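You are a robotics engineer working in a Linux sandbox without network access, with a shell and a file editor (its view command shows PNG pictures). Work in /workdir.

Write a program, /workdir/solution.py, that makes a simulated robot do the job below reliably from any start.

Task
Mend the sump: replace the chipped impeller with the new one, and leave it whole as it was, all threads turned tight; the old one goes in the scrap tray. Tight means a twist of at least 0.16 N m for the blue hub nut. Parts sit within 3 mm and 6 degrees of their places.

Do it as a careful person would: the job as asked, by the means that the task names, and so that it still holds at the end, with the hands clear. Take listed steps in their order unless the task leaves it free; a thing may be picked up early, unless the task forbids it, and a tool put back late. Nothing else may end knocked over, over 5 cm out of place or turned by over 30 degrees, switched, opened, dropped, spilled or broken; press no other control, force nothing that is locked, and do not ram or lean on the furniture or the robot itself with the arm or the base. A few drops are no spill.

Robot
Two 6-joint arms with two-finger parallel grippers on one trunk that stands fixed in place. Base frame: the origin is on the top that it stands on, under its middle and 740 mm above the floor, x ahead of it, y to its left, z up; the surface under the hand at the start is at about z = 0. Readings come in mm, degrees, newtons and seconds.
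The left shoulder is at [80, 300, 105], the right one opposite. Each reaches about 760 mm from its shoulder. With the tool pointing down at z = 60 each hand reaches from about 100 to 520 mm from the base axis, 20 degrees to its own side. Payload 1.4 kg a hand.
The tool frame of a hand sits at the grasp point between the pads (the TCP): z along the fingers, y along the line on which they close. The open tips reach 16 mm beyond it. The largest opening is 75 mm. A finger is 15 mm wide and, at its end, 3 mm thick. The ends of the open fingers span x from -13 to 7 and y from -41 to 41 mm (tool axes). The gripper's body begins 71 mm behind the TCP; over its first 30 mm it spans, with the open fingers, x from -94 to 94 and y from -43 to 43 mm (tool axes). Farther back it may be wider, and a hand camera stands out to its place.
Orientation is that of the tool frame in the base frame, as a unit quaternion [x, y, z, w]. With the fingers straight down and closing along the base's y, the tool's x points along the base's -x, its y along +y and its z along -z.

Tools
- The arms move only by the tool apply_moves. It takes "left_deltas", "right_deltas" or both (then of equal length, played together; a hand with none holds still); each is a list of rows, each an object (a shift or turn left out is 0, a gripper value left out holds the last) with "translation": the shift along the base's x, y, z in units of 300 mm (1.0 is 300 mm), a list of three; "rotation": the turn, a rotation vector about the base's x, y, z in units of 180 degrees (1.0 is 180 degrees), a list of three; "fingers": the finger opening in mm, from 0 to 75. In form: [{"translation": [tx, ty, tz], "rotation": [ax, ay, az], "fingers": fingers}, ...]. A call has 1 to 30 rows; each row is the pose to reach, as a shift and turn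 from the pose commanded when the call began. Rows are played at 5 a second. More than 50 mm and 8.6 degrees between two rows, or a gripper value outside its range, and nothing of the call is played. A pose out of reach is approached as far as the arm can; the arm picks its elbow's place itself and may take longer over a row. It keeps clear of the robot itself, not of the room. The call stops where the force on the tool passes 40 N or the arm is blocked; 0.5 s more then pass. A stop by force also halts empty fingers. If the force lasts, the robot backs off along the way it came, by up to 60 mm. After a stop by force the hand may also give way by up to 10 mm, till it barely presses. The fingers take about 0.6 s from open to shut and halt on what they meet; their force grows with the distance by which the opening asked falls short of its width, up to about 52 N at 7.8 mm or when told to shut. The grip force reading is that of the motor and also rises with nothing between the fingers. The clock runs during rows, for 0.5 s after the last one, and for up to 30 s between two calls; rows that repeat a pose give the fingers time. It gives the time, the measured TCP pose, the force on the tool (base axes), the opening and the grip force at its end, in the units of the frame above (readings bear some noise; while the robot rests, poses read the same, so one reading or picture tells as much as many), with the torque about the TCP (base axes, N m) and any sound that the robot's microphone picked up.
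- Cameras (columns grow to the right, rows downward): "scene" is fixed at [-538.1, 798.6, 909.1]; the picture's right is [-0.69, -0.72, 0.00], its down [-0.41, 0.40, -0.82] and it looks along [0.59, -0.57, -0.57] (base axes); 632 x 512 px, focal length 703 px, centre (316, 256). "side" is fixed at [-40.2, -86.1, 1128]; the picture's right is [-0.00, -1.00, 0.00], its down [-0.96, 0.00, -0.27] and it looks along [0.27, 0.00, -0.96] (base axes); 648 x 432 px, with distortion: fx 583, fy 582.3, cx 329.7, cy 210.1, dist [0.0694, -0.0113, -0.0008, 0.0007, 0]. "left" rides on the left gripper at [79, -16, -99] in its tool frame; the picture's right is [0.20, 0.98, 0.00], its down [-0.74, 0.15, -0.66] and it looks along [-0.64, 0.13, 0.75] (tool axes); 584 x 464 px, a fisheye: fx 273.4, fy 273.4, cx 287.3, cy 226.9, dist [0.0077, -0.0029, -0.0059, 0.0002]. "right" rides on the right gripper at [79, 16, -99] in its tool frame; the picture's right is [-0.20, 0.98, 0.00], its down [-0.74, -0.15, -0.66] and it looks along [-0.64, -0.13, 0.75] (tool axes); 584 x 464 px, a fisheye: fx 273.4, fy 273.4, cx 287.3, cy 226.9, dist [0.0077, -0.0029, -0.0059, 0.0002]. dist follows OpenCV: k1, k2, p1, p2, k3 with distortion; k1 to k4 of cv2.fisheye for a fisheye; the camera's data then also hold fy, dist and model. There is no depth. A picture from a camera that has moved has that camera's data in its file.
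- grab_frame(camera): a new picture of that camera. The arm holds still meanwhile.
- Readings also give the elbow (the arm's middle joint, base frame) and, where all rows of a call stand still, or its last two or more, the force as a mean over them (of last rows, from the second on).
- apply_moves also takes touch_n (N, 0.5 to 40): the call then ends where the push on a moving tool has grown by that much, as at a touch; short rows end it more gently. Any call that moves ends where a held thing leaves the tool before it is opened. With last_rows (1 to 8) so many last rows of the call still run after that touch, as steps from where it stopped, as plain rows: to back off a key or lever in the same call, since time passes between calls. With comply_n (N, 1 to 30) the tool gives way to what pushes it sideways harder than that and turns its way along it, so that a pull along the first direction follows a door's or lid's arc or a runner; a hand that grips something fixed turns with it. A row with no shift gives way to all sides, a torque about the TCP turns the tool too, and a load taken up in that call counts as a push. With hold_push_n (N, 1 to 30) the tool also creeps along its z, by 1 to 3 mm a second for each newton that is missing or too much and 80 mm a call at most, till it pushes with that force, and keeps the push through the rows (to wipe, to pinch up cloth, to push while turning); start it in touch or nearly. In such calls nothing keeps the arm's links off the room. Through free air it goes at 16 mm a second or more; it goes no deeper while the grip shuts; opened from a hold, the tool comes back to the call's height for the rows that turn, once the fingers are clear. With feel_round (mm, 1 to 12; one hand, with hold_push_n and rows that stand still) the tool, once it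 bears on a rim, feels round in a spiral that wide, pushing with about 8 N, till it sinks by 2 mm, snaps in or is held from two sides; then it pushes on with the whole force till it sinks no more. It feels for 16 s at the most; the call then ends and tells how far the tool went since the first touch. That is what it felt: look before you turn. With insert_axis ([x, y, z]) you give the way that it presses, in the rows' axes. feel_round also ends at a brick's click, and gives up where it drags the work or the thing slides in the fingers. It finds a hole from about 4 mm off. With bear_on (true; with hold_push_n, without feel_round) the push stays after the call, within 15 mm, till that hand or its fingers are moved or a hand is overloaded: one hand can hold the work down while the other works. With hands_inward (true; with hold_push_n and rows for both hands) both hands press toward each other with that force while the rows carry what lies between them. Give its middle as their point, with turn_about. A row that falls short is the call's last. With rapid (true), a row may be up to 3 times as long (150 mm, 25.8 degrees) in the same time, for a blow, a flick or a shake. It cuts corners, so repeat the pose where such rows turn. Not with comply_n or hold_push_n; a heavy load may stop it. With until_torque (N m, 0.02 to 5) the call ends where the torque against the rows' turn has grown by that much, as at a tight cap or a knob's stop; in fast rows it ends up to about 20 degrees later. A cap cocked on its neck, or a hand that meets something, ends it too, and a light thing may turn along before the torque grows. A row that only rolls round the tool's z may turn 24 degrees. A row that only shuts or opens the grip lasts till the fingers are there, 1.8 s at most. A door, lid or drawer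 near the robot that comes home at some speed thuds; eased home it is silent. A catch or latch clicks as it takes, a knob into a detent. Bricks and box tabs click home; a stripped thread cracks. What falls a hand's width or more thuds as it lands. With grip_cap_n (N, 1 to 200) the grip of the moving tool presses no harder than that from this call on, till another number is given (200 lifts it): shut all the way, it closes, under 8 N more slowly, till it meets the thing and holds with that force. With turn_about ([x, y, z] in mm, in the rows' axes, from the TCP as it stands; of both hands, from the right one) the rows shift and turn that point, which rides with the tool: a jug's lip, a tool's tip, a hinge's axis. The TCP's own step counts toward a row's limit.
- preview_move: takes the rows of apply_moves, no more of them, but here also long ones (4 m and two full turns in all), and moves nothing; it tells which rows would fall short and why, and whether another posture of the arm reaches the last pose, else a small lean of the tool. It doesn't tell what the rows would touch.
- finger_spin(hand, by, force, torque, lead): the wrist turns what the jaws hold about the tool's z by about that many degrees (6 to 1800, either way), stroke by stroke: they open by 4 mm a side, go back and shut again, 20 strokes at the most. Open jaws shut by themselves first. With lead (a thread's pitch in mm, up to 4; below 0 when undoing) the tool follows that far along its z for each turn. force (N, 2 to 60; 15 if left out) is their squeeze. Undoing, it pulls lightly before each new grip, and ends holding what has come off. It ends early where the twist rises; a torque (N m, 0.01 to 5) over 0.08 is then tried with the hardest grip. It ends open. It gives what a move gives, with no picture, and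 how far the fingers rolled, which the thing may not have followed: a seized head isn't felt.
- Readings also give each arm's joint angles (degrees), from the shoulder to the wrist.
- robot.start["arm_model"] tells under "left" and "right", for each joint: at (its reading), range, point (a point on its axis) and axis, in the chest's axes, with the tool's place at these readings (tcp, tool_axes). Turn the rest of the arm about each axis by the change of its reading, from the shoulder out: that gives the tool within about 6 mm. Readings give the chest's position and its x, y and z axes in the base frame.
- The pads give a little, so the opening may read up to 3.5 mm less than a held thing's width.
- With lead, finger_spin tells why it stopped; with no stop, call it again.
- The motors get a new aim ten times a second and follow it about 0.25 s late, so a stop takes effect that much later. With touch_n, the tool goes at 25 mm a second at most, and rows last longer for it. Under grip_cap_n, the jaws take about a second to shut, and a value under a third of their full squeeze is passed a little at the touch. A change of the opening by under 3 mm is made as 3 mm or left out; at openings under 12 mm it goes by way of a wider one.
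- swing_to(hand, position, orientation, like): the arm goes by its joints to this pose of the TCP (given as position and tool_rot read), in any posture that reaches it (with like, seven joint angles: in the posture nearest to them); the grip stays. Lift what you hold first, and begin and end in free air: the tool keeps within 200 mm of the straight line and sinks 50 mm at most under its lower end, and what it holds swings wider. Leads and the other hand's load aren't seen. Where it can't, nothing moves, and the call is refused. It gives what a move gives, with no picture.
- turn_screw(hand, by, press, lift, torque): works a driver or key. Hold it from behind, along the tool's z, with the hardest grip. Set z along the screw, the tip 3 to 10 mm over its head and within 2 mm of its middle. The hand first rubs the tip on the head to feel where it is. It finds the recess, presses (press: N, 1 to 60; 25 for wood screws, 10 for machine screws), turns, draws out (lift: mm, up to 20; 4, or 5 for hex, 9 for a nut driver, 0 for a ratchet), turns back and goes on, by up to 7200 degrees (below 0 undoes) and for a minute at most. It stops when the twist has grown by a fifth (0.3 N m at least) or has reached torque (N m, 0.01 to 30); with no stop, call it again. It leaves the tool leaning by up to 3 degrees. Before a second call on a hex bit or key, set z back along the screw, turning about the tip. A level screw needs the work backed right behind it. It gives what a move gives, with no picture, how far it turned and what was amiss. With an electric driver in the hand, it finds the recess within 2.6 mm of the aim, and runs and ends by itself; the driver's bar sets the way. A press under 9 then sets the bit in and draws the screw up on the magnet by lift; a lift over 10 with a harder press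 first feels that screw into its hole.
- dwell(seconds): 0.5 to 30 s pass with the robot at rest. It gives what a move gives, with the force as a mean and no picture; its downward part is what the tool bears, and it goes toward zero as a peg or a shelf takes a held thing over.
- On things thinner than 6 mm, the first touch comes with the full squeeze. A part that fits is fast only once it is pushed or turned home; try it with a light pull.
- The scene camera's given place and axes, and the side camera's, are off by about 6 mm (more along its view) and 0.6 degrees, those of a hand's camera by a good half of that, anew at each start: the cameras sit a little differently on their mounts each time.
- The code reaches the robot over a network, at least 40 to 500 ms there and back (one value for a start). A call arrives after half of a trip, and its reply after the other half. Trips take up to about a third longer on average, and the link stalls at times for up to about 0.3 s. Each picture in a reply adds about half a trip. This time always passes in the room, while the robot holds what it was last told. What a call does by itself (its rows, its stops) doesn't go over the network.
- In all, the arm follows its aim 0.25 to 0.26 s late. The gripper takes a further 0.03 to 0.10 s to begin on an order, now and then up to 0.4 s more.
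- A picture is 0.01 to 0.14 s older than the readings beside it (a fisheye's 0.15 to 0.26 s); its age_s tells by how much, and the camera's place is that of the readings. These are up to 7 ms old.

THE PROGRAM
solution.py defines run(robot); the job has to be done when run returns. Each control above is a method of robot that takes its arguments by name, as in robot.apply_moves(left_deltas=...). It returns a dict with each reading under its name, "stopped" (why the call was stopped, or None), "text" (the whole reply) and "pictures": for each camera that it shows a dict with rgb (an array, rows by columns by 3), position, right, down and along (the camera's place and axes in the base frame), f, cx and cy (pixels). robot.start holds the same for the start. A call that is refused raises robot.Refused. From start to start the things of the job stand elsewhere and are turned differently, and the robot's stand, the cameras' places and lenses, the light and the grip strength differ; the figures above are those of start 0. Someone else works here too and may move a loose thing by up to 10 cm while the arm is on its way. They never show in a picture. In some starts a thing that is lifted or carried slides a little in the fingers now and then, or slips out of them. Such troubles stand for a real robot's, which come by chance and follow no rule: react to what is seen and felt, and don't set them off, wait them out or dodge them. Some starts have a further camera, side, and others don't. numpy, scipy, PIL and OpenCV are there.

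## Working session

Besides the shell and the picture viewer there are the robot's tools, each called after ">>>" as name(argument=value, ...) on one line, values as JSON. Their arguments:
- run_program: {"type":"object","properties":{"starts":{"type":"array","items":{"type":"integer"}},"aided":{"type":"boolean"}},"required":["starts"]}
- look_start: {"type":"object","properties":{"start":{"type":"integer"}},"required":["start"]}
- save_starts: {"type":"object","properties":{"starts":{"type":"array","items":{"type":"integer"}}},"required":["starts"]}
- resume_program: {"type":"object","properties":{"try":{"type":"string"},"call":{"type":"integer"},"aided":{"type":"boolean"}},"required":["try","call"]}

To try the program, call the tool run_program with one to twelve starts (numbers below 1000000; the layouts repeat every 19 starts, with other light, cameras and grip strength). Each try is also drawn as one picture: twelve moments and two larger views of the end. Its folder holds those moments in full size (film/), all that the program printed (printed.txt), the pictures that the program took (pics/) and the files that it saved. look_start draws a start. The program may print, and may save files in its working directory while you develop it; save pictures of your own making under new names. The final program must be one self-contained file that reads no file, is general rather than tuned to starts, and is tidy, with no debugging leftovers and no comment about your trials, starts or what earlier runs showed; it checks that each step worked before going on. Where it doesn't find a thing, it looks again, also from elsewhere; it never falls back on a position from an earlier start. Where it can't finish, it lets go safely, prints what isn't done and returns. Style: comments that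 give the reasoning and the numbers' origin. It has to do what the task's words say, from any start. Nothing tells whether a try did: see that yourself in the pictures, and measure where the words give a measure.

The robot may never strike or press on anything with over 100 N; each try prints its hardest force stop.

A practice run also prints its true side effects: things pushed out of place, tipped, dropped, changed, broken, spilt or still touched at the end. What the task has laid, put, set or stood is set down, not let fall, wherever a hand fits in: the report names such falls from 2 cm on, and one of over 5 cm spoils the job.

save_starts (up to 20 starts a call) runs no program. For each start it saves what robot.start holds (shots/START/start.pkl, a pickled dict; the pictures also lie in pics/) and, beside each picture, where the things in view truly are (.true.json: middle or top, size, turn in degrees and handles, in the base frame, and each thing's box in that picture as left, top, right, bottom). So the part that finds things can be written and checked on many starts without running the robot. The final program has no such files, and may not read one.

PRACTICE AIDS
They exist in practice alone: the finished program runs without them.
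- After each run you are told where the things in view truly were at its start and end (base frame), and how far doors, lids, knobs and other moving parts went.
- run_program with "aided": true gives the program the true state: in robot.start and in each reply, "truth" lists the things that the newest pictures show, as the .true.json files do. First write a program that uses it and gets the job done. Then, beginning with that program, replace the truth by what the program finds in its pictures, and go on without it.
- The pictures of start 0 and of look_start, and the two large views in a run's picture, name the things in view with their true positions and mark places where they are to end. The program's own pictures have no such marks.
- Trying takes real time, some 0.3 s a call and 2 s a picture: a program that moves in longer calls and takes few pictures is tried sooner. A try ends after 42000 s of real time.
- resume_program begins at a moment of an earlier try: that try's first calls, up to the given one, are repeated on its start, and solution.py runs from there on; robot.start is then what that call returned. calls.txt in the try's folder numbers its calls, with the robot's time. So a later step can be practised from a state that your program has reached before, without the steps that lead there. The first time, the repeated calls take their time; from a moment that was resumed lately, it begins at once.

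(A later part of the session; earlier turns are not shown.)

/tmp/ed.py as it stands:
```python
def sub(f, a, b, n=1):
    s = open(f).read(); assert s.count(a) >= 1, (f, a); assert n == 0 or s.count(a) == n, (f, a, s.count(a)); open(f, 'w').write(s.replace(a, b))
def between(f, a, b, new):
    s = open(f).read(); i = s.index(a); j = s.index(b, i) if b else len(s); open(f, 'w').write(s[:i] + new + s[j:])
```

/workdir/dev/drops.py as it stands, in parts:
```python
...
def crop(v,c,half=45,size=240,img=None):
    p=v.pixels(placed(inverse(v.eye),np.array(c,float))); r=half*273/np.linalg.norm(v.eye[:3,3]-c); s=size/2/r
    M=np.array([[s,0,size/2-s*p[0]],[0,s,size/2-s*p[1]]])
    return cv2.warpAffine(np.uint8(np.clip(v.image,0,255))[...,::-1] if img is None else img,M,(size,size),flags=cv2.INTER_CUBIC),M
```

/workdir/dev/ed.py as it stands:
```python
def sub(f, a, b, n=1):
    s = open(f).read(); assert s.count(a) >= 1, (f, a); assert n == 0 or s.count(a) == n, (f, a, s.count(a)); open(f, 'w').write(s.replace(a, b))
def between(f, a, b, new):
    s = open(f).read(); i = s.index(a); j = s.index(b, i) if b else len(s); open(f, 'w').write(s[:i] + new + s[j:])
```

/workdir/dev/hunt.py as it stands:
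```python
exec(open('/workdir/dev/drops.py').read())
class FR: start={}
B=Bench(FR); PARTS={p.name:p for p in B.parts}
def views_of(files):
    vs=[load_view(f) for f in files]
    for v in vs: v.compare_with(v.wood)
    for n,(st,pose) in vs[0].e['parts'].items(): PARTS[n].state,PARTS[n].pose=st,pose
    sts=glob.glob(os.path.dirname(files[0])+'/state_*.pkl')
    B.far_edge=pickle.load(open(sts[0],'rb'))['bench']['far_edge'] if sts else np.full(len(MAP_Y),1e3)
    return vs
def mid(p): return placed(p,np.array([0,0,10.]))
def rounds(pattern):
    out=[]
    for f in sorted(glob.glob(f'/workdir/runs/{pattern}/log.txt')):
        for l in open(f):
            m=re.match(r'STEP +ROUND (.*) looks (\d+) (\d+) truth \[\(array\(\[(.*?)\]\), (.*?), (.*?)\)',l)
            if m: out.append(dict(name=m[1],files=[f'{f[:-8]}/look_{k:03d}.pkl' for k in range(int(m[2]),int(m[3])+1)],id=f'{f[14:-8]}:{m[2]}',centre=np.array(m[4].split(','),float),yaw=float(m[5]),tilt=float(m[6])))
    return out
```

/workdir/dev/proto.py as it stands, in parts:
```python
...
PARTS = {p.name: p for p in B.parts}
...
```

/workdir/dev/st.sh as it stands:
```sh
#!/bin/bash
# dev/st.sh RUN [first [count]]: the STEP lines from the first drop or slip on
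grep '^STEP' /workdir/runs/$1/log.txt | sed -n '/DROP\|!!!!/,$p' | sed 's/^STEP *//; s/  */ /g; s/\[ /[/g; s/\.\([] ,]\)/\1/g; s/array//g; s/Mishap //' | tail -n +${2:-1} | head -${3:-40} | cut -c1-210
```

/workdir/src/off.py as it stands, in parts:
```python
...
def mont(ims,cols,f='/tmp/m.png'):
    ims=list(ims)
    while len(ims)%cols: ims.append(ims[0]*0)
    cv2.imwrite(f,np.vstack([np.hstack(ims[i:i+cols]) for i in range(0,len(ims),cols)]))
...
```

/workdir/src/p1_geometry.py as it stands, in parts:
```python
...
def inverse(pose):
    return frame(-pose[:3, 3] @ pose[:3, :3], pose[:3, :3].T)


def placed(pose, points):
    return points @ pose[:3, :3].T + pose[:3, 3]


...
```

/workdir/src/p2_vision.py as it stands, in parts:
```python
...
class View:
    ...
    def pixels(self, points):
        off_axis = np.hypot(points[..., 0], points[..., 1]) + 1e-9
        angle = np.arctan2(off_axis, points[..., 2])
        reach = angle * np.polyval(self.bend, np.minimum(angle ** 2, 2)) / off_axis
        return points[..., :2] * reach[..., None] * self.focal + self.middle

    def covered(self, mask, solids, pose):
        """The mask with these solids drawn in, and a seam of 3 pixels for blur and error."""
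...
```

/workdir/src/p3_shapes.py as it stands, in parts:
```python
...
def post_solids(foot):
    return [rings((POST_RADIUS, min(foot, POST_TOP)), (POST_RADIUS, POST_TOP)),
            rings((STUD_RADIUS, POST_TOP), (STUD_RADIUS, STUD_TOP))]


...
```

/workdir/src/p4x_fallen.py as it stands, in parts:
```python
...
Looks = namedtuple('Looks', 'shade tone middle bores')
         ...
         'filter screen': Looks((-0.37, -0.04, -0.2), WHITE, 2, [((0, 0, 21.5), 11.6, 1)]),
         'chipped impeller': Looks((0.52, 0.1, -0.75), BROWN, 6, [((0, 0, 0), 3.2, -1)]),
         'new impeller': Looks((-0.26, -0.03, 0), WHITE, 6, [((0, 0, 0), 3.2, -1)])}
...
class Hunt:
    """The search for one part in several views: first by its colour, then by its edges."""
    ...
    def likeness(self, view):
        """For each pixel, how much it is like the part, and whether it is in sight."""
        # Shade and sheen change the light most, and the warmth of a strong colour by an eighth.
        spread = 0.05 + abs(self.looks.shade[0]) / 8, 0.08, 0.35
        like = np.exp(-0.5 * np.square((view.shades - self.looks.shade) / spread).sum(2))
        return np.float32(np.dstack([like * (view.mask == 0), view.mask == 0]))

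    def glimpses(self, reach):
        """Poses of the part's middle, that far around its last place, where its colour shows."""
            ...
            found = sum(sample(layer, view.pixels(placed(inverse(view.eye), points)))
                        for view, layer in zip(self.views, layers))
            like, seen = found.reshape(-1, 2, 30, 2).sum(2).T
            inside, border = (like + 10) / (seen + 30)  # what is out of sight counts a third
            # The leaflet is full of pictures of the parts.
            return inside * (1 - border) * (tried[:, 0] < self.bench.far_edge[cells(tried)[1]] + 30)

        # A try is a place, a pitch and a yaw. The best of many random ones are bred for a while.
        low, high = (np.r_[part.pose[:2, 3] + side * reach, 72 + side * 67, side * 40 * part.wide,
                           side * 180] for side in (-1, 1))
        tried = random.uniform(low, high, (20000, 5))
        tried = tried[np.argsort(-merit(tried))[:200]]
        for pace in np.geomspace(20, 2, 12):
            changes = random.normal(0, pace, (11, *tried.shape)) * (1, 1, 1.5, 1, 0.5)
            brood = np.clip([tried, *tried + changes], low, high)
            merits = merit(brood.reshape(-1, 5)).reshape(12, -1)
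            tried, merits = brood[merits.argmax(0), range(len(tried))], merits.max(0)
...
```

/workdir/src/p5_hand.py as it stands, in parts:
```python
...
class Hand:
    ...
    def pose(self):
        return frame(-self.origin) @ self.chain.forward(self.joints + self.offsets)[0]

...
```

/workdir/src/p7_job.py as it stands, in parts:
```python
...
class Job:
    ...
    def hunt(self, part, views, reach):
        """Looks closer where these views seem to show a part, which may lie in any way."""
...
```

>>> run_program(starts=[1,3,5,6,9,12,13,606], aided=true)

```text
start 1: the program ran to its end; ended at 1448 s after 835 calls; force stops 0; side effects: none; picture: runs/048_start1/film.png
truly, at the start (base frame, mm): new impeller middle [311.0, 137.0, 11.0], turned -41.0 degrees; filter screen middle [233.0, -40.0, 83.0], turned -90.0 degrees; spare spray arm middle [233.0, -40.0, 104.0], turned -90.0 degrees; blue hub nut middle [233.0, -40.0, 125.0], turned -90.0 degrees; scrap tray top [238.0, -238.0, 4.0], turned 103.0 degrees; scrap tray middle [238.0, -238.0, 13.0], turned -77.0 degrees; white key cap middle [298.0, 350.0, 14.0], turned -95.0 degrees; sump leaflet middle [478.0, -366.0, 133.0], turned -86.0 degrees; thumb nut middle [368.0, 440.0, 8.0], turned -90.0 degrees; purple key cap middle [298.0, 410.0, 14.0], turned -85.0 degrees; red key cap middle [298.0, 470.0, 14.0], turned -100.0 degrees; thumb nut middle [368.0, 510.0, 8.0], turned -90.0 degrees; panel fascia middle [183.0, 375.0, 21.0], turned -92.0 degrees; green key cap middle [298.0, 530.0, 14.0], turned -80.0 degrees; panel leaflet middle [522.0, 700.0, 133.0], turned -90.0 degrees
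truly, at the end (base frame, mm): new impeller middle [233.0, -86.0, 58.0], turned -82.0 degrees; filter screen middle [233.0, -40.0, 83.0], turned -90.0 degrees; spare spray arm middle [232.0, -40.0, 104.0], turned -90.0 degrees; blue hub nut middle [233.0, -40.0, 125.0], turned -121.0 degrees; chipped impeller middle [239.0, -238.0, 15.0], turned -134.0 degrees; scrap tray top [238.0, -238.0, 4.0], turned 103.0 degrees; white key cap middle [298.0, 350.0, 14.0], turned -95.0 degrees; purple key cap middle [298.0, 410.0, 14.0], turned -85.0 degrees; panel fascia middle [183.0, 375.0, 21.0], turned -92.0 degrees; red key cap middle [298.0, 470.0, 14.0], turned -100.0 degrees; scrap tray middle [238.0, -238.0, 13.0], turned -77.0 degrees; thumb nut middle [368.0, 440.0, 8.0], turned -90.0 degrees; sump leaflet middle [478.0, -366.0, 133.0], turned -86.0 degrees; grey bonnet middle [123.0, -700.0, 30.0], turned -90.0 degrees; panel leaflet middle [522.0, 700.0, 133.0], turned -90.0 degrees
That went wrong: dev dropped the chipped impeller.
That went wrong: dev dropped the new impeller.
The sump is mended.

start 3: the program ran to its end; ended at 647 s after 352 calls; force stops 0; side effects: none; picture: runs/048_start3/film.png
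truly, at the start (base frame, mm): new impeller middle [446.0, 260.0, 11.0], turned -143.0 degrees; filter screen middle [333.0, 60.0, 83.0], turned -90.0 degrees; spare spray arm middle [333.0, 60.0, 104.0], turned -90.0 degrees; blue hub nut middle [333.0, 60.0, 125.0], turned -90.0 degrees; scrap tray top [271.0, -165.0, 4.0], turned 112.0 degrees; white key cap middle [398.0, 450.0, 14.0], turned -95.0 degrees; scrap tray middle [271.0, -165.0, 13.0], turned -68.0 degrees; panel fascia middle [283.0, 475.0, 21.0], turned -92.0 degrees; purple key cap middle [398.0, 510.0, 14.0], turned -85.0 degrees; sump leaflet middle [596.0, -158.0, 133.0], turned -96.0 degrees; thumb nut middle [468.0, 540.0, 8.0], turned -90.0 degrees; red key cap middle [398.0, 570.0, 14.0], turned -100.0 degrees; thumb nut middle [468.0, 610.0, 8.0], turned -90.0 degrees; green key cap middle [398.0, 630.0, 14.0], turned -80.0 degrees; grey bonnet middle [223.0, -600.0, 30.0], turned -90.0 degrees; steel plunger middle [133.0, -618.0, 25.0], turned -90.0 degrees
truly, at the end (base frame, mm): new impeller middle [446.0, 260.0, 11.0], turned -143.0 degrees; debris cup middle [333.0, 106.0, 57.0], turned -90.0 degrees; filter screen middle [514.0, 389.0, 11.0], turned -30.0 degrees; spare spray arm middle [169.0, 47.0, 10.0], turned -90.0 degrees; blue hub nut middle [379.0, 315.0, 10.0], turned 10.0 degrees; chipped impeller middle [375.0, 59.0, 58.0], turned -23.0 degrees; scrap tray top [271.0, -165.0, 4.0], turned 112.0 degrees; panel fascia middle [283.0, 475.0, 21.0], turned -92.0 degrees; white key cap middle [398.0, 450.0, 14.0], turned -95.0 degrees; scrap tray middle [271.0, -165.0, 13.0], turned -68.0 degrees; purple key cap middle [398.0, 510.0, 14.0], turned -85.0 degrees; grey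 bonnet middle [223.0, -600.0, 30.0], turned -90.0 degrees; thumb nut middle [468.0, 540.0, 8.0], turned -90.0 degrees; steel plunger middle [133.0, -618.0, 25.0], turned -90.0 degrees; green key cap middle [398.0, 630.0, 14.0], turned -80.0 degrees; plunger block middle [133.0, -640.0, 8.0], turned -90.0 degrees
That went wrong: dev dropped the chipped impeller.
Giving up: the chipped impeller is nowhere to be seen.
Not in its place, or not fast: chipped impeller, new impeller, filter screen, spray arm, hub nut

start 5: the program ran to its end; ended at 1733 s after 939 calls; force stops 0; side effects: none; picture: runs/048_start5/film.png
truly, at the start (base frame, mm): new impeller middle [64.0, 130.0, 11.0], turned 98.0 degrees; filter screen middle [233.0, 10.0, 83.0], turned -90.0 degrees; spare spray arm middle [233.0, 10.0, 104.0], turned -90.0 degrees; blue hub nut middle [233.0, 10.0, 125.0], turned -90.0 degrees; scrap tray top [238.0, -254.0, 4.0], turned 110.0 degrees; scrap tray middle [238.0, -254.0, 13.0], turned -70.0 degrees; white key cap middle [298.0, 400.0, 14.0], turned -95.0 degrees; sump leaflet middle [471.0, -210.0, 133.0], turned -88.0 degrees; purple key cap middle [298.0, 460.0, 14.0], turned -85.0 degrees; thumb nut middle [368.0, 490.0, 8.0], turned -90.0 degrees; panel fascia middle [183.0, 425.0, 21.0], turned -92.0 degrees; red key cap middle [298.0, 520.0, 14.0], turned -100.0 degrees; thumb nut middle [368.0, 560.0, 8.0], turned -90.0 degrees; green key cap middle [298.0, 580.0, 14.0], turned -80.0 degrees
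truly, at the end (base frame, mm): new impeller middle [233.0, -36.0, 58.0], turned 125.0 degrees; filter screen middle [233.0, 9.0, 83.0], turned -90.0 degrees; spare spray arm middle [233.0, 10.0, 104.0], turned -90.0 degrees; blue hub nut middle [233.0, 10.0, 125.0], turned 14.0 degrees; chipped impeller middle [242.0, -261.0, 15.0], turned 121.0 degrees; scrap tray top [239.0, -254.0, 4.0], turned 110.0 degrees; white key cap middle [298.0, 400.0, 14.0], turned -95.0 degrees; panel fascia middle [183.0, 425.0, 21.0], turned -92.0 degrees; purple key cap middle [298.0, 460.0, 14.0], turned -85.0 degrees; scrap tray middle [239.0, -254.0, 13.0], turned -70.0 degrees; sump leaflet middle [471.0, -210.0, 133.0], turned -88.0 degrees; grey bonnet middle [123.0, -650.0, 30.0], turned -90.0 degrees; steel plunger middle [33.0, -668.0, 25.0], turned -90.0 degrees; grey bonnet middle [123.0, -735.0, 30.0], turned -90.0 degrees
That went wrong: dev dropped the chipped impeller.
That went wrong: the chipped impeller had to be set down on the way.
That went wrong: the right hand was stopped.
That went wrong: the right hand was stopped.
That went wrong: the right hand was stopped.
That went wrong: dev dropped the new impeller.
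The sump is mended.

start 6: the program ran to its end; ended at 1602 s after 921 calls; force stops 0; side effects: none; picture: runs/048_start6/film.png
truly, at the start (base frame, mm): new impeller middle [176.0, 212.0, 11.0], turned 53.0 degrees; filter screen middle [283.0, 60.0, 83.0], turned -90.0 degrees; spare spray arm middle [283.0, 60.0, 104.0], turned -90.0 degrees; blue hub nut middle [283.0, 60.0, 125.0], turned -90.0 degrees; scrap tray top [233.0, -224.0, 4.0], turned 61.0 degrees; sump leaflet middle [549.0, -280.0, 133.0], turned -88.0 degrees; white key cap middle [348.0, 450.0, 14.0], turned -95.0 degrees; scrap tray middle [233.0, -224.0, 13.0], turned -119.0 degrees; purple key cap middle [348.0, 510.0, 14.0], turned -85.0 degrees; panel fascia middle [233.0, 475.0, 21.0], turned -92.0 degrees; thumb nut middle [418.0, 540.0, 8.0], turned -90.0 degrees; red key cap middle [348.0, 570.0, 14.0], turned -100.0 degrees; thumb nut middle [418.0, 610.0, 8.0], turned -90.0 degrees; green key cap middle [348.0, 630.0, 14.0], turned -80.0 degrees; grey bonnet middle [173.0, -600.0, 30.0], turned -90.0 degrees
truly, at the end (base frame, mm): new impeller middle [283.0, 14.0, 58.0], turned 83.0 degrees; filter screen middle [283.0, 60.0, 83.0], turned -90.0 degrees; spare spray arm middle [283.0, 60.0, 104.0], turned -90.0 degrees; blue hub nut middle [283.0, 60.0, 125.0], turned 21.0 degrees; chipped impeller middle [236.0, -229.0, 15.0], turned -161.0 degrees; scrap tray top [233.0, -224.0, 4.0], turned 61.0 degrees; panel fascia middle [233.0, 475.0, 21.0], turned -92.0 degrees; white key cap middle [348.0, 450.0, 14.0], turned -95.0 degrees; scrap tray middle [233.0, -224.0, 13.0], turned -119.0 degrees; purple key cap middle [348.0, 510.0,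 14.0], turned -85.0 degrees; red key cap middle [348.0, 570.0, 14.0], turned -100.0 degrees; sump leaflet middle [549.0, -280.0, 133.0], turned -88.0 degrees; thumb nut middle [418.0, 540.0, 8.0], turned -90.0 degrees; grey bonnet middle [173.0, -600.0, 30.0], turned -90.0 degrees; green key cap middle [348.0, 630.0, 14.0], turned -80.0 degrees; thumb nut middle [418.0, 610.0, 8.0], turned -90.0 degrees
That went wrong: dev dropped the chipped impeller.
That went wrong: dev dropped the new impeller.
That went wrong: the filter screen slipped out of the left hand.
The sump is mended.

start 9: the program ran to its end; ended at 1364 s after 810 calls; force stops 0; side effects: none; picture: runs/048_start9/film.png
truly, at the start (base frame, mm): new impeller middle [143.0, 201.0, 11.0], turned 73.0 degrees; filter screen middle [333.0, 10.0, 83.0], turned -90.0 degrees; spare spray arm middle [333.0, 10.0, 104.0], turned -90.0 degrees; blue hub nut middle [333.0, 10.0, 125.0], turned -90.0 degrees; scrap tray top [387.0, -288.0, 4.0], turned 90.0 degrees; scrap tray middle [387.0, -288.0, 13.0], turned -90.0 degrees; white key cap middle [398.0, 400.0, 14.0], turned -95.0 degrees; sump leaflet middle [579.0, -276.0, 133.0], turned -93.0 degrees; purple key cap middle [398.0, 460.0, 14.0], turned -85.0 degrees; panel fascia middle [283.0, 425.0, 21.0], turned -92.0 degrees; thumb nut middle [468.0, 490.0, 8.0], turned -90.0 degrees; red key cap middle [398.0, 520.0, 14.0], turned -100.0 degrees; thumb nut middle [468.0, 560.0, 8.0], turned -90.0 degrees; green key cap middle [398.0, 580.0, 14.0], turned -80.0 degrees; grey bonnet middle [223.0, -650.0, 30.0], turned -90.0 degrees
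truly, at the end (base frame, mm): new impeller middle [333.0, -36.0, 58.0], turned 24.0 degrees; filter screen middle [333.0, 10.0, 83.0], turned -90.0 degrees; spare spray arm middle [333.0, 10.0, 104.0], turned -89.0 degrees; blue hub nut middle [333.0, 10.0, 125.0], turned 12.0 degrees; chipped impeller middle [396.0, -291.0, 15.0], turned -149.0 degrees; scrap tray top [388.0, -288.0, 4.0], turned 90.0 degrees; panel fascia middle [283.0, 425.0, 21.0], turned -92.0 degrees; scrap tray middle [388.0, -288.0, 13.0], turned -90.0 degrees; white key cap middle [398.0, 400.0, 14.0], turned -95.0 degrees; purple key cap middle [398.0, 460.0, 14.0], turned -85.0 degrees; thumb nut middle [468.0, 490.0, 8.0], turned -90.0 degrees; sump leaflet middle [579.0, -276.0, 133.0], turned -93.0 degrees; grey bonnet middle [223.0, -650.0, 30.0], turned -90.0 degrees; steel plunger middle [133.0, -668.0, 25.0], turned -90.0 degrees; plunger block middle [133.0, -690.0, 8.0], turned -90.0 degrees; grey bonnet middle [223.0, -735.0, 30.0], turned -90.0 degrees
That went wrong: dev dropped the chipped impeller.
That went wrong: dev dropped the new impeller.
The sump is mended.

start 12: the program ran to its end; ended at 1608 s after 835 calls; force stops 0; side effects: none; picture: runs/048_start12/film.png
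truly, at the start (base frame, mm): new impeller middle [28.0, 124.0, 11.0], turned -43.0 degrees; filter screen middle [233.0, 60.0, 83.0], turned -90.0 degrees; spare spray arm middle [233.0, 60.0, 104.0], turned -90.0 degrees; blue hub nut middle [233.0, 60.0, 125.0], turned -90.0 degrees; scrap tray top [292.0, -211.0, 4.0], turned 71.0 degrees; sump leaflet middle [516.0, -243.0, 133.0], turned -90.0 degrees; scrap tray middle [292.0, -211.0, 13.0], turned -109.0 degrees; white key cap middle [298.0, 450.0, 14.0], turned -95.0 degrees; purple key cap middle [298.0, 510.0, 14.0], turned -85.0 degrees; thumb nut middle [368.0, 540.0, 8.0], turned -90.0 degrees; panel fascia middle [183.0, 475.0, 21.0], turned -92.0 degrees; red key cap middle [298.0, 570.0, 14.0], turned -100.0 degrees; thumb nut middle [368.0, 610.0, 8.0], turned -90.0 degrees; green key cap middle [298.0, 630.0, 14.0], turned -80.0 degrees; grey bonnet middle [123.0, -600.0, 30.0], turned -90.0 degrees
truly, at the end (base frame, mm): new impeller middle [233.0, 14.0, 58.0], turned 53.0 degrees; filter screen middle [234.0, 60.0, 83.0], turned -90.0 degrees; spare spray arm middle [233.0, 60.0, 104.0], turned -90.0 degrees; blue hub nut middle [233.0, 60.0, 125.0], turned 19.0 degrees; chipped impeller middle [296.0, -211.0, 15.0], turned 168.0 degrees; scrap tray top [293.0, -211.0, 4.0], turned 71.0 degrees; white key cap middle [298.0, 450.0, 14.0], turned -95.0 degrees; panel fascia middle [183.0, 475.0, 21.0], turned -92.0 degrees; scrap tray middle [293.0, -211.0, 13.0], turned -109.0 degrees; purple key cap middle [298.0, 510.0, 14.0], turned -85.0 degrees; thumb nut middle [368.0, 540.0, 8.0], turned -90.0 degrees; red key cap middle [298.0, 570.0, 14.0], turned -100.0 degrees; sump leaflet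 middle [516.0, -243.0, 133.0], turned -90.0 degrees; green key cap middle [298.0, 630.0, 14.0], turned -80.0 degrees; thumb nut middle [368.0, 610.0, 8.0], turned -90.0 degrees; grey bonnet middle [123.0, -600.0, 30.0], turned -90.0 degrees
That went wrong: dev dropped the chipped impeller.
That went wrong: dev dropped the new impeller.
The sump is mended.

start 13: the program ran to its end; ended at 638 s after 355 calls; force stops 0; side effects: none; picture: runs/048_start13/film.png
truly, at the start (base frame, mm): new impeller middle [21.0, 173.0, 11.0], turned 14.0 degrees; filter screen middle [333.0, 110.0, 83.0], turned -90.0 degrees; spare spray arm middle [333.0, 110.0, 104.0], turned -90.0 degrees; blue hub nut middle [333.0, 110.0, 125.0], turned -90.0 degrees; scrap tray top [360.0, -156.0, 4.0], turned 61.0 degrees; scrap tray middle [360.0, -156.0, 13.0], turned -119.0 degrees; sump leaflet middle [563.0, -146.0, 133.0], turned -94.0 degrees; white key cap middle [398.0, 500.0, 14.0], turned -95.0 degrees; panel fascia middle [283.0, 525.0, 21.0], turned -92.0 degrees; purple key cap middle [398.0, 560.0, 14.0], turned -85.0 degrees; thumb nut middle [468.0, 590.0, 8.0], turned -90.0 degrees; grey bonnet middle [223.0, -550.0, 30.0], turned -90.0 degrees; red key cap middle [398.0, 620.0, 14.0], turned -100.0 degrees; thumb nut middle [468.0, 660.0, 8.0], turned -90.0 degrees; steel plunger middle [133.0, -568.0, 25.0], turned -90.0 degrees; grey bonnet middle [223.0, -635.0, 30.0], turned -90.0 degrees
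truly, at the end (base frame, mm): new impeller middle [21.0, 173.0, 11.0], turned 14.0 degrees; debris cup middle [333.0, 156.0, 57.0], turned -90.0 degrees; filter screen middle [169.0, -99.0, 11.0], turned -135.0 degrees; spare spray arm middle [347.0, 275.0, 10.0], turned 0.0 degrees; blue hub nut middle [391.0, 379.0, 10.0], turned -2.0 degrees; chipped impeller middle [292.0, 92.0, 58.0], turned -150.0 degrees; scrap tray top [360.0, -156.0, 4.0], turned 61.0 degrees; panel fascia middle [283.0, 525.0, 21.0], turned -92.0 degrees; grey bonnet middle [223.0, -550.0, 30.0], turned -90.0 degrees; white key cap middle [398.0, 500.0, 14.0], turned -95.0 degrees; scrap tray middle [360.0, -156.0, 13.0], turned -119.0 degrees; purple key cap middle [398.0, 560.0, 14.0], turned -85.0 degrees; steel plunger middle [133.0, -568.0, 25.0], turned -90.0 degrees; plunger block middle [133.0, -590.0, 8.0], turned -90.0 degrees; grey bonnet middle [223.0, -635.0, 30.0], turned -90.0 degrees; steel plunger middle [133.0, -612.0, 25.0], turned -90.0 degrees
That went wrong: dev dropped the chipped impeller.
That went wrong: the fingers missed the chipped impeller.
That went wrong: the fingers missed the chipped impeller.
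That went wrong: the fingers missed the chipped impeller.
Giving up: neither hand can get at the chipped impeller.
Not in its place, or not fast: chipped impeller, new impeller, filter screen, spray arm, hub nut

start 606: the program ran to its end; ended at 1452 s after 852 calls; force stops 0; side effects: none; picture: runs/048_start606/film.png
truly, at the start (base frame, mm): new impeller middle [97.0, 154.0, 11.0], turned 62.0 degrees; filter screen middle [233.0, 10.0, 83.0], turned -90.0 degrees; spare spray arm middle [233.0, 10.0, 104.0], turned -90.0 degrees; blue hub nut middle [233.0, 10.0, 125.0], turned -90.0 degrees; scrap tray top [285.0, -296.0, 4.0], turned 57.0 degrees; sump leaflet middle [490.0, -344.0, 133.0], turned -91.0 degrees; scrap tray middle [285.0, -296.0, 13.0], turned -123.0 degrees; white key cap middle [298.0, 400.0, 14.0], turned -95.0 degrees; purple key cap middle [298.0, 460.0, 14.0], turned -85.0 degrees; thumb nut middle [368.0, 490.0, 8.0], turned -90.0 degrees; panel fascia middle [183.0, 425.0, 21.0], turned -92.0 degrees; red key cap middle [298.0, 520.0, 14.0], turned -100.0 degrees; thumb nut middle [368.0, 560.0, 8.0], turned -90.0 degrees; green key cap middle [298.0, 580.0, 14.0], turned -80.0 degrees
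truly, at the end (base frame, mm): new impeller middle [233.0, -36.0, 58.0], turned 123.0 degrees; filter screen middle [233.0, 10.0, 83.0], turned -90.0 degrees; spare spray arm middle [233.0, 10.0, 104.0], turned -90.0 degrees; blue hub nut middle [233.0, 10.0, 125.0], turned 52.0 degrees; chipped impeller middle [286.0, -298.0, 15.0], turned 47.0 degrees; scrap tray top [285.0, -296.0, 4.0], turned 57.0 degrees; white key cap middle [298.0, 400.0, 14.0], turned -95.0 degrees; scrap tray middle [285.0, -296.0, 13.0], turned -123.0 degrees; panel fascia middle [183.0, 425.0, 21.0], turned -92.0 degrees; purple key cap middle [298.0, 460.0, 14.0], turned -85.0 degrees; sump leaflet middle [490.0, -344.0, 133.0], turned -91.0 degrees; thumb nut middle [368.0, 490.0, 8.0], turned -90.0 degrees; grey bonnet middle [123.0, -650.0, 30.0], turned -90.0 degrees; steel plunger middle [33.0, -668.0, 25.0], turned -90.0 degrees; grey bonnet middle [123.0, -735.0, 30.0], turned -90.0 degrees
That went wrong: dev dropped the chipped impeller.
That went wrong: dev dropped the new impeller.
That went wrong: the fingers missed the hub nut.
The sump is mended.
```

```bash
cd /workdir; for s in 3 13; do echo "== $s"; dev/st.sh 048_start$s 1 32; done
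```

```text
== 3
DROP chipped impeller from [-4 -51 98] sl 48
514 !!!! dev dropped the chipped impeller
514 c230 search chipped impeller
ROUND chipped impeller looks 28 30 truth [(([42, -1, 58]), -23.0, 138)]
guesses ['22 0.34 [-8 -65 86] sl 133']
ROUND chipped impeller looks 31 33 truth [(([42, -1, 58]), -23.0, 138)]
confirm (np.False_, '[-4 -51 108] sl 0')
guesses ['66 0.42 [13 -54 83] sl 153']
ROUND chipped impeller looks 44 46 truth [(([42, -1, 58]), -23.0, 138)]
confirm (np.False_, '[-4 -51 108] sl 0')
638 !!!! GiveUp the chipped impeller is nowhere to be seen
638 c272 stand_down
== 13
DROP chipped impeller from [-6 -47 107] sl 53
499 !!!! dev dropped the chipped impeller
499 c237 search chipped impeller
ROUND chipped impeller looks 28 30 truth [(([-40, -25, 58]), -137.0, 138)]
guesses ['155 0.87 [-42 -25 59] sl 139', '23 0.33 [13 -57 98] sl 116']
ROUND chipped impeller looks 31 33 truth [(([-40, -25, 58]), -137.0, 138)]
confirm (np.True_, '[-41 -24 59] sl 139')
547 c251 retrieve chipped impeller
pinch left w 46 phi 153 skew -24
update (np.True_, '[-43 -24 62] sl 137', [(([-40, -25, 58]), -137.0, 138)])
579 !!!! the fingers missed the chipped impeller
579 c263 retrieve chipped impeller
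pinch left w 46 phi 153 skew -24
update (np.True_, '[-41 -21 57] sl 139', [(([-41, -21, 58]), -149.0, 138)])
605 !!!! the fingers missed the chipped impeller
605 c273 retrieve chipped impeller
pinch left w 46 phi 155 skew -24
update (np.True_, '[-38 -20 53] sl 140', [(([-41, -20, 58]), -147.0, 138)])
631 !!!! the fingers missed the chipped impeller
631 c283 retrieve chipped impeller
pinch None
638 c286 clear_round chipped impeller
638 !!!! GiveUp neither hand can get at the chipped impeller
638 c286 stand_down
```

```bash
cd /workdir; dev/st.sh 048_start5 1 44 | grep -v "ROUND\|guesses"; grep -v "refused\|fits" runs/048_start9/log.txt | sed 's/F \[.*\] w/ w/' | cut -c1-230 | tac | sed -n '/STEP.*scrap/q;p' | tac | sed -n '1,/put_on/p' | tail -16
```

```text
DROP chipped impeller from [-43 -35 103] sl 28
529 !!!! dev dropped the chipped impeller
529 c233 search chipped impeller
confirm (np.True_, '[-43 -14 55] sl 2')
568 c246 retrieve chipped impeller
pinch left w 14.8 phi 0 skew 0
update (np.True_, '[-43 -13 56] sl 1', [(([-42, -13, 56]), -178.0, 0)])
602 c256 empty left
drop_off [165 75 10] sl 0
624 c271 search chipped impeller
confirm (np.True_, '[165 75 10] sl 1')
672 c284 scrap chipped impeller
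715 !!!! the chipped impeller had to be set down on the way
715 c307 scrap chipped impeller
741 !!!! the right hand was stopped
741 c314 scrap chipped impeller
807 !!!! the right hand was stopped
807 c329 scrap chipped impeller
842 !!!! the right hand was stopped
842 c337 scrap chipped impeller
923 c379 put_on new impeller
DROP new impeller from [44 -5 91] sl 31
968 !!!! dev dropped the new impeller
968 c400 search new impeller
confirm (np.True_, '[44 0 55] sl 0')
1035 c414 retrieve new impeller
pinch left w 14.8 phi 0 skew 0
update (np.True_, '[43 0 56] sl 1', [(([44, 0, 56]), 55.0, 0)])
1076 c424 empty left
drop_off [165 75 10] sl 0
1096 c437 search new impeller
confirm (np.True_, '[167 76 12] sl 5')
639 r settle<lift<pick_up [-16.1 167.2  56.1] yaw 30 tilt 21.9  w 14.8 part [-13.4 168.8  30.9] sl 0.6 ([318.0, 178.0, 40.0], -121.0, 1)
640 r settle<lift<pick_up [-16.9 167.6  61.1] yaw 30 tilt 22.4  w 14.8 part [-14.1 169.5  35.9] sl 1.2 ([318.0, 178.0, 45.0], -121.0, 1)
  LOOK 44 r True shape:0.81/38 d[ 0.1  0.1 -0.5  0.2 -0.4 -0. ] shape:0.84/103 d[ 0.3  0.2 -0.5  0.1 -0.1 -0.1] S [322.8  13.    0.7] inhand [ 7.2  0.  24.2]
650 r travel<look_at<scrap [  27.  -299.6  172.9] yaw 2 tilt 0.1  w 14.4 part [  19.8 -299.8  148.8] sl 19.7 ([357.0, -284.0, 159.0], -144.0, 21)
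  LOOK 45 r True shape:0.17/8 d[ 0.8  0.2 -1.4  0.1 -1.4 -0. ] shape:0.95/114 d[-0.  -1.8 -1.4 -0.1  0.3 -0.2] S [317.6  11.8   4.1] inhand [ 7.2  0.  24.2]
  FIND scrap tray True [  61.4 -300.6   -4.5] yaw 89.5 tray_shape:0.89/41 d[ 2.9  1.5 -2.9 -0.1  0.1 -0.1] tray_shape:0.66/27 d[ 1.7 -1.5 -0.5 -0.   0.  -0.1]
653 r travel<set_down<scrap [  60.3 -300.1   80.2] yaw -0 tilt 19.6  w 14.4 part [  61.7 -299.9   55.1] sl 0.1 ([394.0, -289.0, 64.0], -149.0, 2)
  LOOK 46 r False shape:0.16/7 d[ 1.6 -0.2 -0.6  0.   0.1  0. ] shape:0.82/23 d[-0.9 -1.6  0.1  0.1 -0.1  0. ] S [318.2  11.3   3.4] inhand [ 7.2  0.  24.2]
656 r slide<set_down<scrap [  60.7 -299.8   47.6] yaw -0 tilt 19.8  w 14.4 part [  62.1 -299.6   22.4] sl 0.2 ([396.0, -289.0, 33.0], -149.0, 1)
656 r settle<set_down<scrap [  60.4 -300.4   42.6] yaw -0 tilt 19.9  w 14.4 part [  61.9 -300.2   17.4] sl 0.3 ([396.0, -289.0, 28.0], -149.0, 1)
658 r slide<lower<set_down [  60.6 -300.8   29.6] yaw -1 tilt 20.1  w 14.4 part [  62.2 -300.6    4.4] sl 0.5 ([396.0, -289.0, 15.0], -149.0, 0)
658 r relax<set_down<scrap [  60.3 -300.8   30. ] yaw -1 tilt 20.1  w 14.4 part [  61.9 -300.6    4.9] sl 0.5 ([396.0, -289.0, 15.0], -149.0, 0)
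660 r set_fingers<let_go<set_down [  60.3 -300.5   30. ] yaw -1 tilt 20.1  w 28.5 
661 r slide<set_down<scrap [  60.3 -301.    89.7] yaw -1 tilt 19.3  w 28.5 
  LOOK 47 r False shape:0.86/24 d[-1.1 -2.3  0.1 -0.   0.1 -0.1] S [318.3  11.4   3.4] 
STEP 662 c298 put_on new impeller
```

```bash
cd /workdir; cat > /tmp/v.py <<'EOF'
exec(open('/workdir/dev/hunt.py').read())
rs=[r for r in rounds('048_*') if 'chipped' in r['name'] and np.hypot(*r['centre'][:2])<80]
seen=set(); ims=[]
for r in rs:
    k=r['id'].split(':')[0]
    if k in seen: continue
    seen.add(k); vs=views_of(r['files']); h=Hunt(B,PARTS[r['name']],vs); row=[]
    for v in vs:
        p=np.int32(v.pixels(placed(inverse(v.eye),r['centre']+(0,0,0.)))); sh=v.shades[p[1]-12:p[1]+13,p[0]-12:p[0]+13].reshape(-1,3)
        row.append(np.median(sh,0).round(2))
        if k in('048_start3','048_start13'):
            ims.append(crop(v,r['centre'],70,260)[0]); ims.append(crop(v,r['centre'],70,260,np.uint8(np.dstack([h.likeness(v)[...,0]*255]*3)))[0])
    print(r['id'],r['centre'],r['tilt'],*row)
mont(ims,6)
EOF
python3 /tmp/v.py
```

```text
048_start1:28 [-37. -21.  56.] 0.0 [ 0.37  0.09 -0.7 ] [ 0.37  0.08 -0.69] [ 0.38  0.09 -0.76]
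048_start12:28 [ 42. -23.  56.] 0.0 [ 0.36  0.05 -1.02] [ 0.42  0.06 -1.01] [ 0.45  0.06 -1.09]
048_start13:28 [-40. -25.  58.] 138.0 [ 0.45  0.08 -0.77] [ 0.44  0.08 -0.63] [ 0.45  0.08 -0.71]
048_start3:28 [42. -1. 58.] 138.0 [ 0.48  0.06 -0.95] [-0.31 -0.04 -0.34] [ 0.44  0.04 -1.07]
048_start5:28 [-42. -13.  56.] 0.0 [ 0.41  0.06 -0.96] [ 0.41  0.06 -1.05] [ 0.43  0.06 -1.05]
048_start6:28 [ 20. -45.  64.] 22.0 [ 0.42  0.05 -0.94] [ 0.43  0.05 -0.92] [ 0.43  0.06 -0.95]
048_start606:28 [49. -7. 56.] 0.0 [ 0.43  0.06 -0.91] [ 0.48  0.07 -1.05] [ 0.43  0.07 -1.08]
048_start9:28 [ 19. -27.  63.] 18.0 [ 0.47  0.07 -1.16] [ 0.49  0.07 -1.15] [ 0.52  0.08 -1.22]
```

View /tmp/m.png

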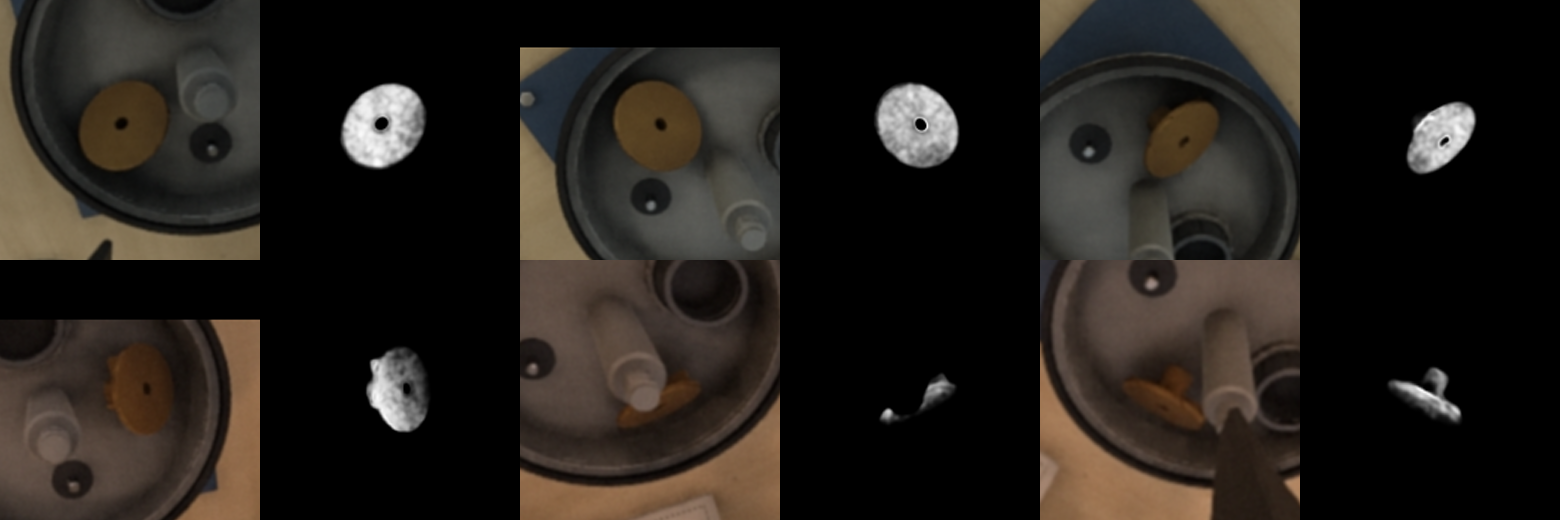

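```bash
cd /workdir; cat > dev/glimpse.py <<'EOF'
# rank of the true place among the colour glimpses, over all saved search rounds
exec(open('/workdir/dev/hunt.py').read())
rs=[r for pat in ('039_*','042_*','043_*','048_*') for r in rounds(pat) if sys.argv[1] in r['name']]
seen=set(); out=[]
for r in rs:
    k=(r['id'].split(':')[0],tuple(r['centre']))
    if k in seen: continue
    seen.add(k); vs=views_of(r['files']); p=PARTS[r['name']]
    if np.linalg.norm((p.pose[:3,3]-r['centre'])[:2])>190: continue
    h=Hunt(B,p,vs); g=list(h.glimpses(200)); d=[np.linalg.norm(x[:3,3]-r['centre']) for x in g]
    hit=[i for i,x in enumerate(d) if x<(40 if p.wide else 20)]
    out.append((hit[0] if hit else -1,len(g)))
    if not hit: print('miss',r['id'],r['name'],r['centre'],r['tilt'],np.round(d))
print(len(out),'ranks',np.bincount([o[0]+1 for o in out]),'mean count',np.mean([o[1] for o in out]))
EOF
(python3 dev/glimpse.py chipped > /tmp/g1.txt &  python3 dev/glimpse.py new > /tmp/g2.txt; wait); cat /tmp/g1.txt /tmp/g2.txt
cd src; cp p4x_fallen.py /tmp/p4x_before.py; python3 - <<'EOF'
exec(open('/workdir/dev/ed.py').read())
sub('p4x_fallen.py', "Looks((0.52, 0.1, -0.75)", "Looks((0.48, 0.08, -0.85)")
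sub('p4x_fallen.py', """        return np.float32(np.dstack([like * (view.mask == 0), view.mask == 0]))
""", """        beside_post = view.covered(view.mask, post_solids(60), inverse(view.eye)) == 0
        return np.float32(np.dstack([like, np.maximum(like, beside_post)]) * (view.mask == 0)[..., None])
""")
sub('p4x_fallen.py', "side * 40 * part.wide,", "side * 45 * (part is not self.bench.nut),")
EOF
cd ..; (python3 dev/glimpse.py chipped > /tmp/g1.txt &  python3 dev/glimpse.py new > /tmp/g2.txt; wait); cat /tmp/g1.txt /tmp/g2.txt
```

```text
miss 048_start3:28 chipped impeller [42. -1. 58.] 138.0 []
36 ranks [ 1 35] mean count 0.9722222222222222
31 ranks [ 0 22  6  1  1  1] mean count 5.0
36 ranks [ 0 36] mean count 1.0
31 ranks [ 0 24  2  3  1  1] mean count 5.0
```

```bash
cd /workdir; grep -v "refused\|fits" runs/048_start13/log.txt | cut -c1-200 | sed -n '/STEP 547/,/STEP 631 c/p' | grep -v "set_fingers<retr\|make_way"; echo; grep -v "refused\|fits" runs/048_start5/log.txt | cut -c1-200 | sed -n '/STEP 715 c/,/STEP 842 c/p' | grep -v "set_fingers<plan\|make_way\|LOOK"
```

```text
STEP 547 c251 retrieve chipped impeller
STEP   pinch left w 46 phi 153 skew -24
566 l travel<retrieve<g [-41.8   0.3 135.9] yaw 2 tilt 16.0 F [-0.9  1.   1.6] T [ 0.04  0.05 -0.01] w 59.8 
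  LOOK 34 l True shape:0.99/205 d[-1.1 -1.6  0.2 -0.2  0.3 -0.1] S [344.8 111.2   1.5] 
STEP   update (np.True_, '[-43. -24.  62.] sl 137', [(array([-40., -25.,  58.]), -137.0, 138)])
572 l slide<retrieve<g [-43.7  -9.9 106.1] yaw 2 tilt 16.1 F [1.5 0.4 0.7] T [-0.01  0.06 -0.02] w 59.8 
573 l settle<retrieve<g [-43.9  -9.8 103.4] yaw 2 tilt 16.0 F [ 0.1 -0.5  1.8] T [ 0.04  0.05 -0.01] w 59.8 
574 l slide<retrieve<g [-42.3 -17.2  80.5] yaw 2 tilt 16.1 F [ 1.4 -0.6  1.8] T [ 0.    0.05 -0.05] w 59.8 
575 l settle<retrieve<g [-43.8 -15.9  77.5] yaw 2 tilt 15.9 F [-3.9  1.2 -1.5] T [-0.03 -0.01  0.01] w 59.8 
576 l settle<retrieve<g [-43.8 -15.9  78. ] yaw 2 tilt 15.9 F [-0.4 -0.3 -0.2] T [-0.03 -0.01 -0.02] w 59.8 
578 l set_fingers<take<retrieve [-46.8 -10.5  87.3] yaw 3 tilt 15.5 F [-0.9  2.7  6.6] T [-0.06 -0.1   0.16] w 18.0 
579 l set_fingers<take<retrieve [-44.6 -14.7  79.8] yaw 3 tilt 15.5 F [0.4 0.2 1.5] T [0.06 0.07 0.03] w 59.4 
STEP 579 !!!! Mishap the fingers missed the chipped impeller
STEP 579 c263 retrieve chipped impeller
STEP   pinch left w 46 phi 153 skew -24
594 l travel<retrieve<g [-40.2   5.2 138. ] yaw 3 tilt 18.2 F [-2.8  0.5  0.4] T [0.06 0.03 0.  ] w 59.4 
  LOOK 35 l True shape:1.00/206 d[-0.5 -0.9  0.3 -0.1  0.1 -0.2] S [344.9 111.2   1.5] 
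STEP   update (np.True_, '[-41. -21.  57.] sl 139', [(array([-41., -21.,  58.]), -149.0, 138)])
600 l slide<retrieve<g [-39.6  -4.3 100.3] yaw 3 tilt 18.5 F [0.4 2.  0.7] T [0.06 0.04 0.  ] w 59.4 
601 l settle<retrieve<g [-40.6  -4.5  97.7] yaw 3 tilt 18.4 F [0.6 0.6 0.9] T [ 0.    0.02 -0.03] w 59.4 
602 l slide<retrieve<g [-40.9 -13.1  75. ] yaw 3 tilt 18.6 F [ 0.  -1.1  1.1] T [ 0.    0.05 -0.03] w 59.4 
604 l set_fingers<take<retrieve [-41.3 -13.2  72.7] yaw 3 tilt 18.6 F [ 1.4 -0.4  0.5] T [-0.01  0.04  0.  ] w 42.8 
605 l set_fingers<take<retrieve [-41.7 -13.7  72.3] yaw 3 tilt 18.6 F [ 0.5 -1.   0.2] T [ 0.04  0.03 -0.03] w 60.1 
STEP 605 !!!! Mishap the fingers missed the chipped impeller
STEP 605 c273 retrieve chipped impeller
STEP   pinch left w 46 phi 155 skew -24
620 l travel<retrieve<g [-43.1   4.8 132.4] yaw 1 tilt 16.7 F [ 2.4 -0.3  1.2] T [ 0.01  0.01 -0.06] w 60.1 
  LOOK 36 l True shape:0.99/206 d[-0.3 -0.8  0.1 -0.1  0.1 -0. ] S [344.9 111.4   1.3] 
STEP   update (np.True_, '[-38. -20.  53.] sl 140', [(array([-41., -20.,  58.]), -147.0, 138)])
627 l slide<retrieve<g [-40.4  -5.9  97.9] yaw 1 tilt 16.9 F [1.5 0.2 1.4] T [0.01 0.04 0.02] w 60.1 
628 l settle<retrieve<g [-39.4  -6.4  93.9] yaw 1 tilt 16.7 F [-1.3  0.3  0. ] T [ 0.02  0.01 -0.03] w 60.1 
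629 l slide<retrieve<g [-38.4 -12.5  71.3] yaw 1 tilt 16.9 F [0.6 0.1 0.8] T [ 0.01  0.07 -0.02] w 60.1 
630 l set_fingers<take<retrieve [-40.5 -12.   68.1] yaw 2 tilt 16.5 F [-0.9  1.1  0.4] T [-0.01  0.01  0.  ] w 42.5 
631 l set_fingers<take<retrieve [-39.3 -14.6  69.7] yaw 2 tilt 17.3 F [-0.6  0.7 -0.4] T [-0.04  0.02  0.02] w 59.4 
STEP 631 !!!! Mishap the fingers missed the chipped impeller
STEP 631 c283 retrieve chipped impeller

STEP 715 c307 scrap chipped impeller
  PLAN chipped impeller right from [-15. 226.   0.] to [   8. -268.   -2.] yaws 75 -10 tilt 24 cpu 5.1 5
738 r travel<reach_for<fetch [-14.  223.6  99.4] yaw 75 tilt 28.9 F [1.4 4.6 3.1] T [-0.07  0.04 -0.02] w 28.5 
  FIND chipped impeller True [-18.8 228.4   5.1] yaw -14.9 shape:0.90/54 d[-0.9 -3.9  4.7  0.7 -0.1 -0. ]
   !! 741.1 ['right hand out of reach, approached as far as the arm can: row 2 (row 2: the arm would meet the other arm; short by 7.0 mm and 1.0 degrees)']
741 r slide<reach_for<fetch [-15.6 221.6  79.8] yaw 75 tilt 26.3 F [-3.3 -9.5 -2.6] T [0.1  0.04 0.01] w 28.5 
STEP 741 !!!! Mishap the right hand was stopped
STEP 741 c314 scrap chipped impeller
  PLAN chipped impeller right from [-19. 228.   5.] to [   8. -268.   -2.] yaws 90 -10 tilt 24 cpu 4.1 5
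772 r travel<reach_for<fetch [-18.9 227.2  93.2] yaw 90 tilt 27.7 F [1.  3.7 0.2] T [-0.11  0.01 -0.02] w 28.5 
  FIND chipped impeller True [-19.1 229.8   5.2] yaw -14.9 shape:0.87/52 d[-0.2  1.4  0.1  0.8  0.2  0. ]
  PLAN chipped impeller right from [-19. 230.   5.] to [   8. -268.   -2.] yaws 90 -10 tilt 24 cpu 3.7 5
804 r travel<reach_for<fetch [-18.6 226.5  93.8] yaw 90 tilt 28.1 F [1.5 4.9 0.3] T [-0.04 -0.01 -0.04] w 28.5 
  FIND chipped impeller True [-19.5 228.5   4.4] yaw -14.9 shape:0.87/52 d[-0.5  1.7 -0.7  0.8 -0.1 -0. ]
   !! 807.4 ['right hand out of reach, approached as far as the arm can: row 2 (row 2: the arm would meet the other arm; short by 10.0 mm and 1.0 degrees)']
807 r slide<reach_for<fetch [-19.  227.7  76.5] yaw 90 tilt 26.6 F [-1.2 -6.5 -1.7] T [ 0.07 -0.01  0.02] w 28.5 
STEP 807 !!!! Mishap the right hand was stopped
STEP 807 c329 scrap chipped impeller
  PLAN chipped impeller right from [-20. 228.   4.] to [   8. -268.   -2.] yaws 90 -10 tilt 24 cpu 4.8 5
839 r travel<reach_for<fetch [-18.9 223.9  83.4] yaw 90 tilt 26.7 F [1.6 6.1 1.3] T [-0.06  0.   -0.03] w 28.5 
  FIND chipped impeller True [-19.2 228.2   4.9] yaw -14.9 shape:0.83/50 d[ 0.3 -0.3  0.5  0.8 -0.1  0. ]
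   !! 842.0 ['right hand out of reach, approached as far as the arm can: row 1 (row 1: the arm would meet the other arm; short by 8.0 mm and 1.0 degrees)']
842 r slide<reach_for<fetch [-19.8 225.4  77.2] yaw 90 tilt 26.2 F [-1.7 -6.2 -2.7] T [ 0.08 -0.04  0.  ] w 28.5 
STEP 842 !!!! Mishap the right hand was stopped
STEP 842 c337 scrap chipped impeller
```

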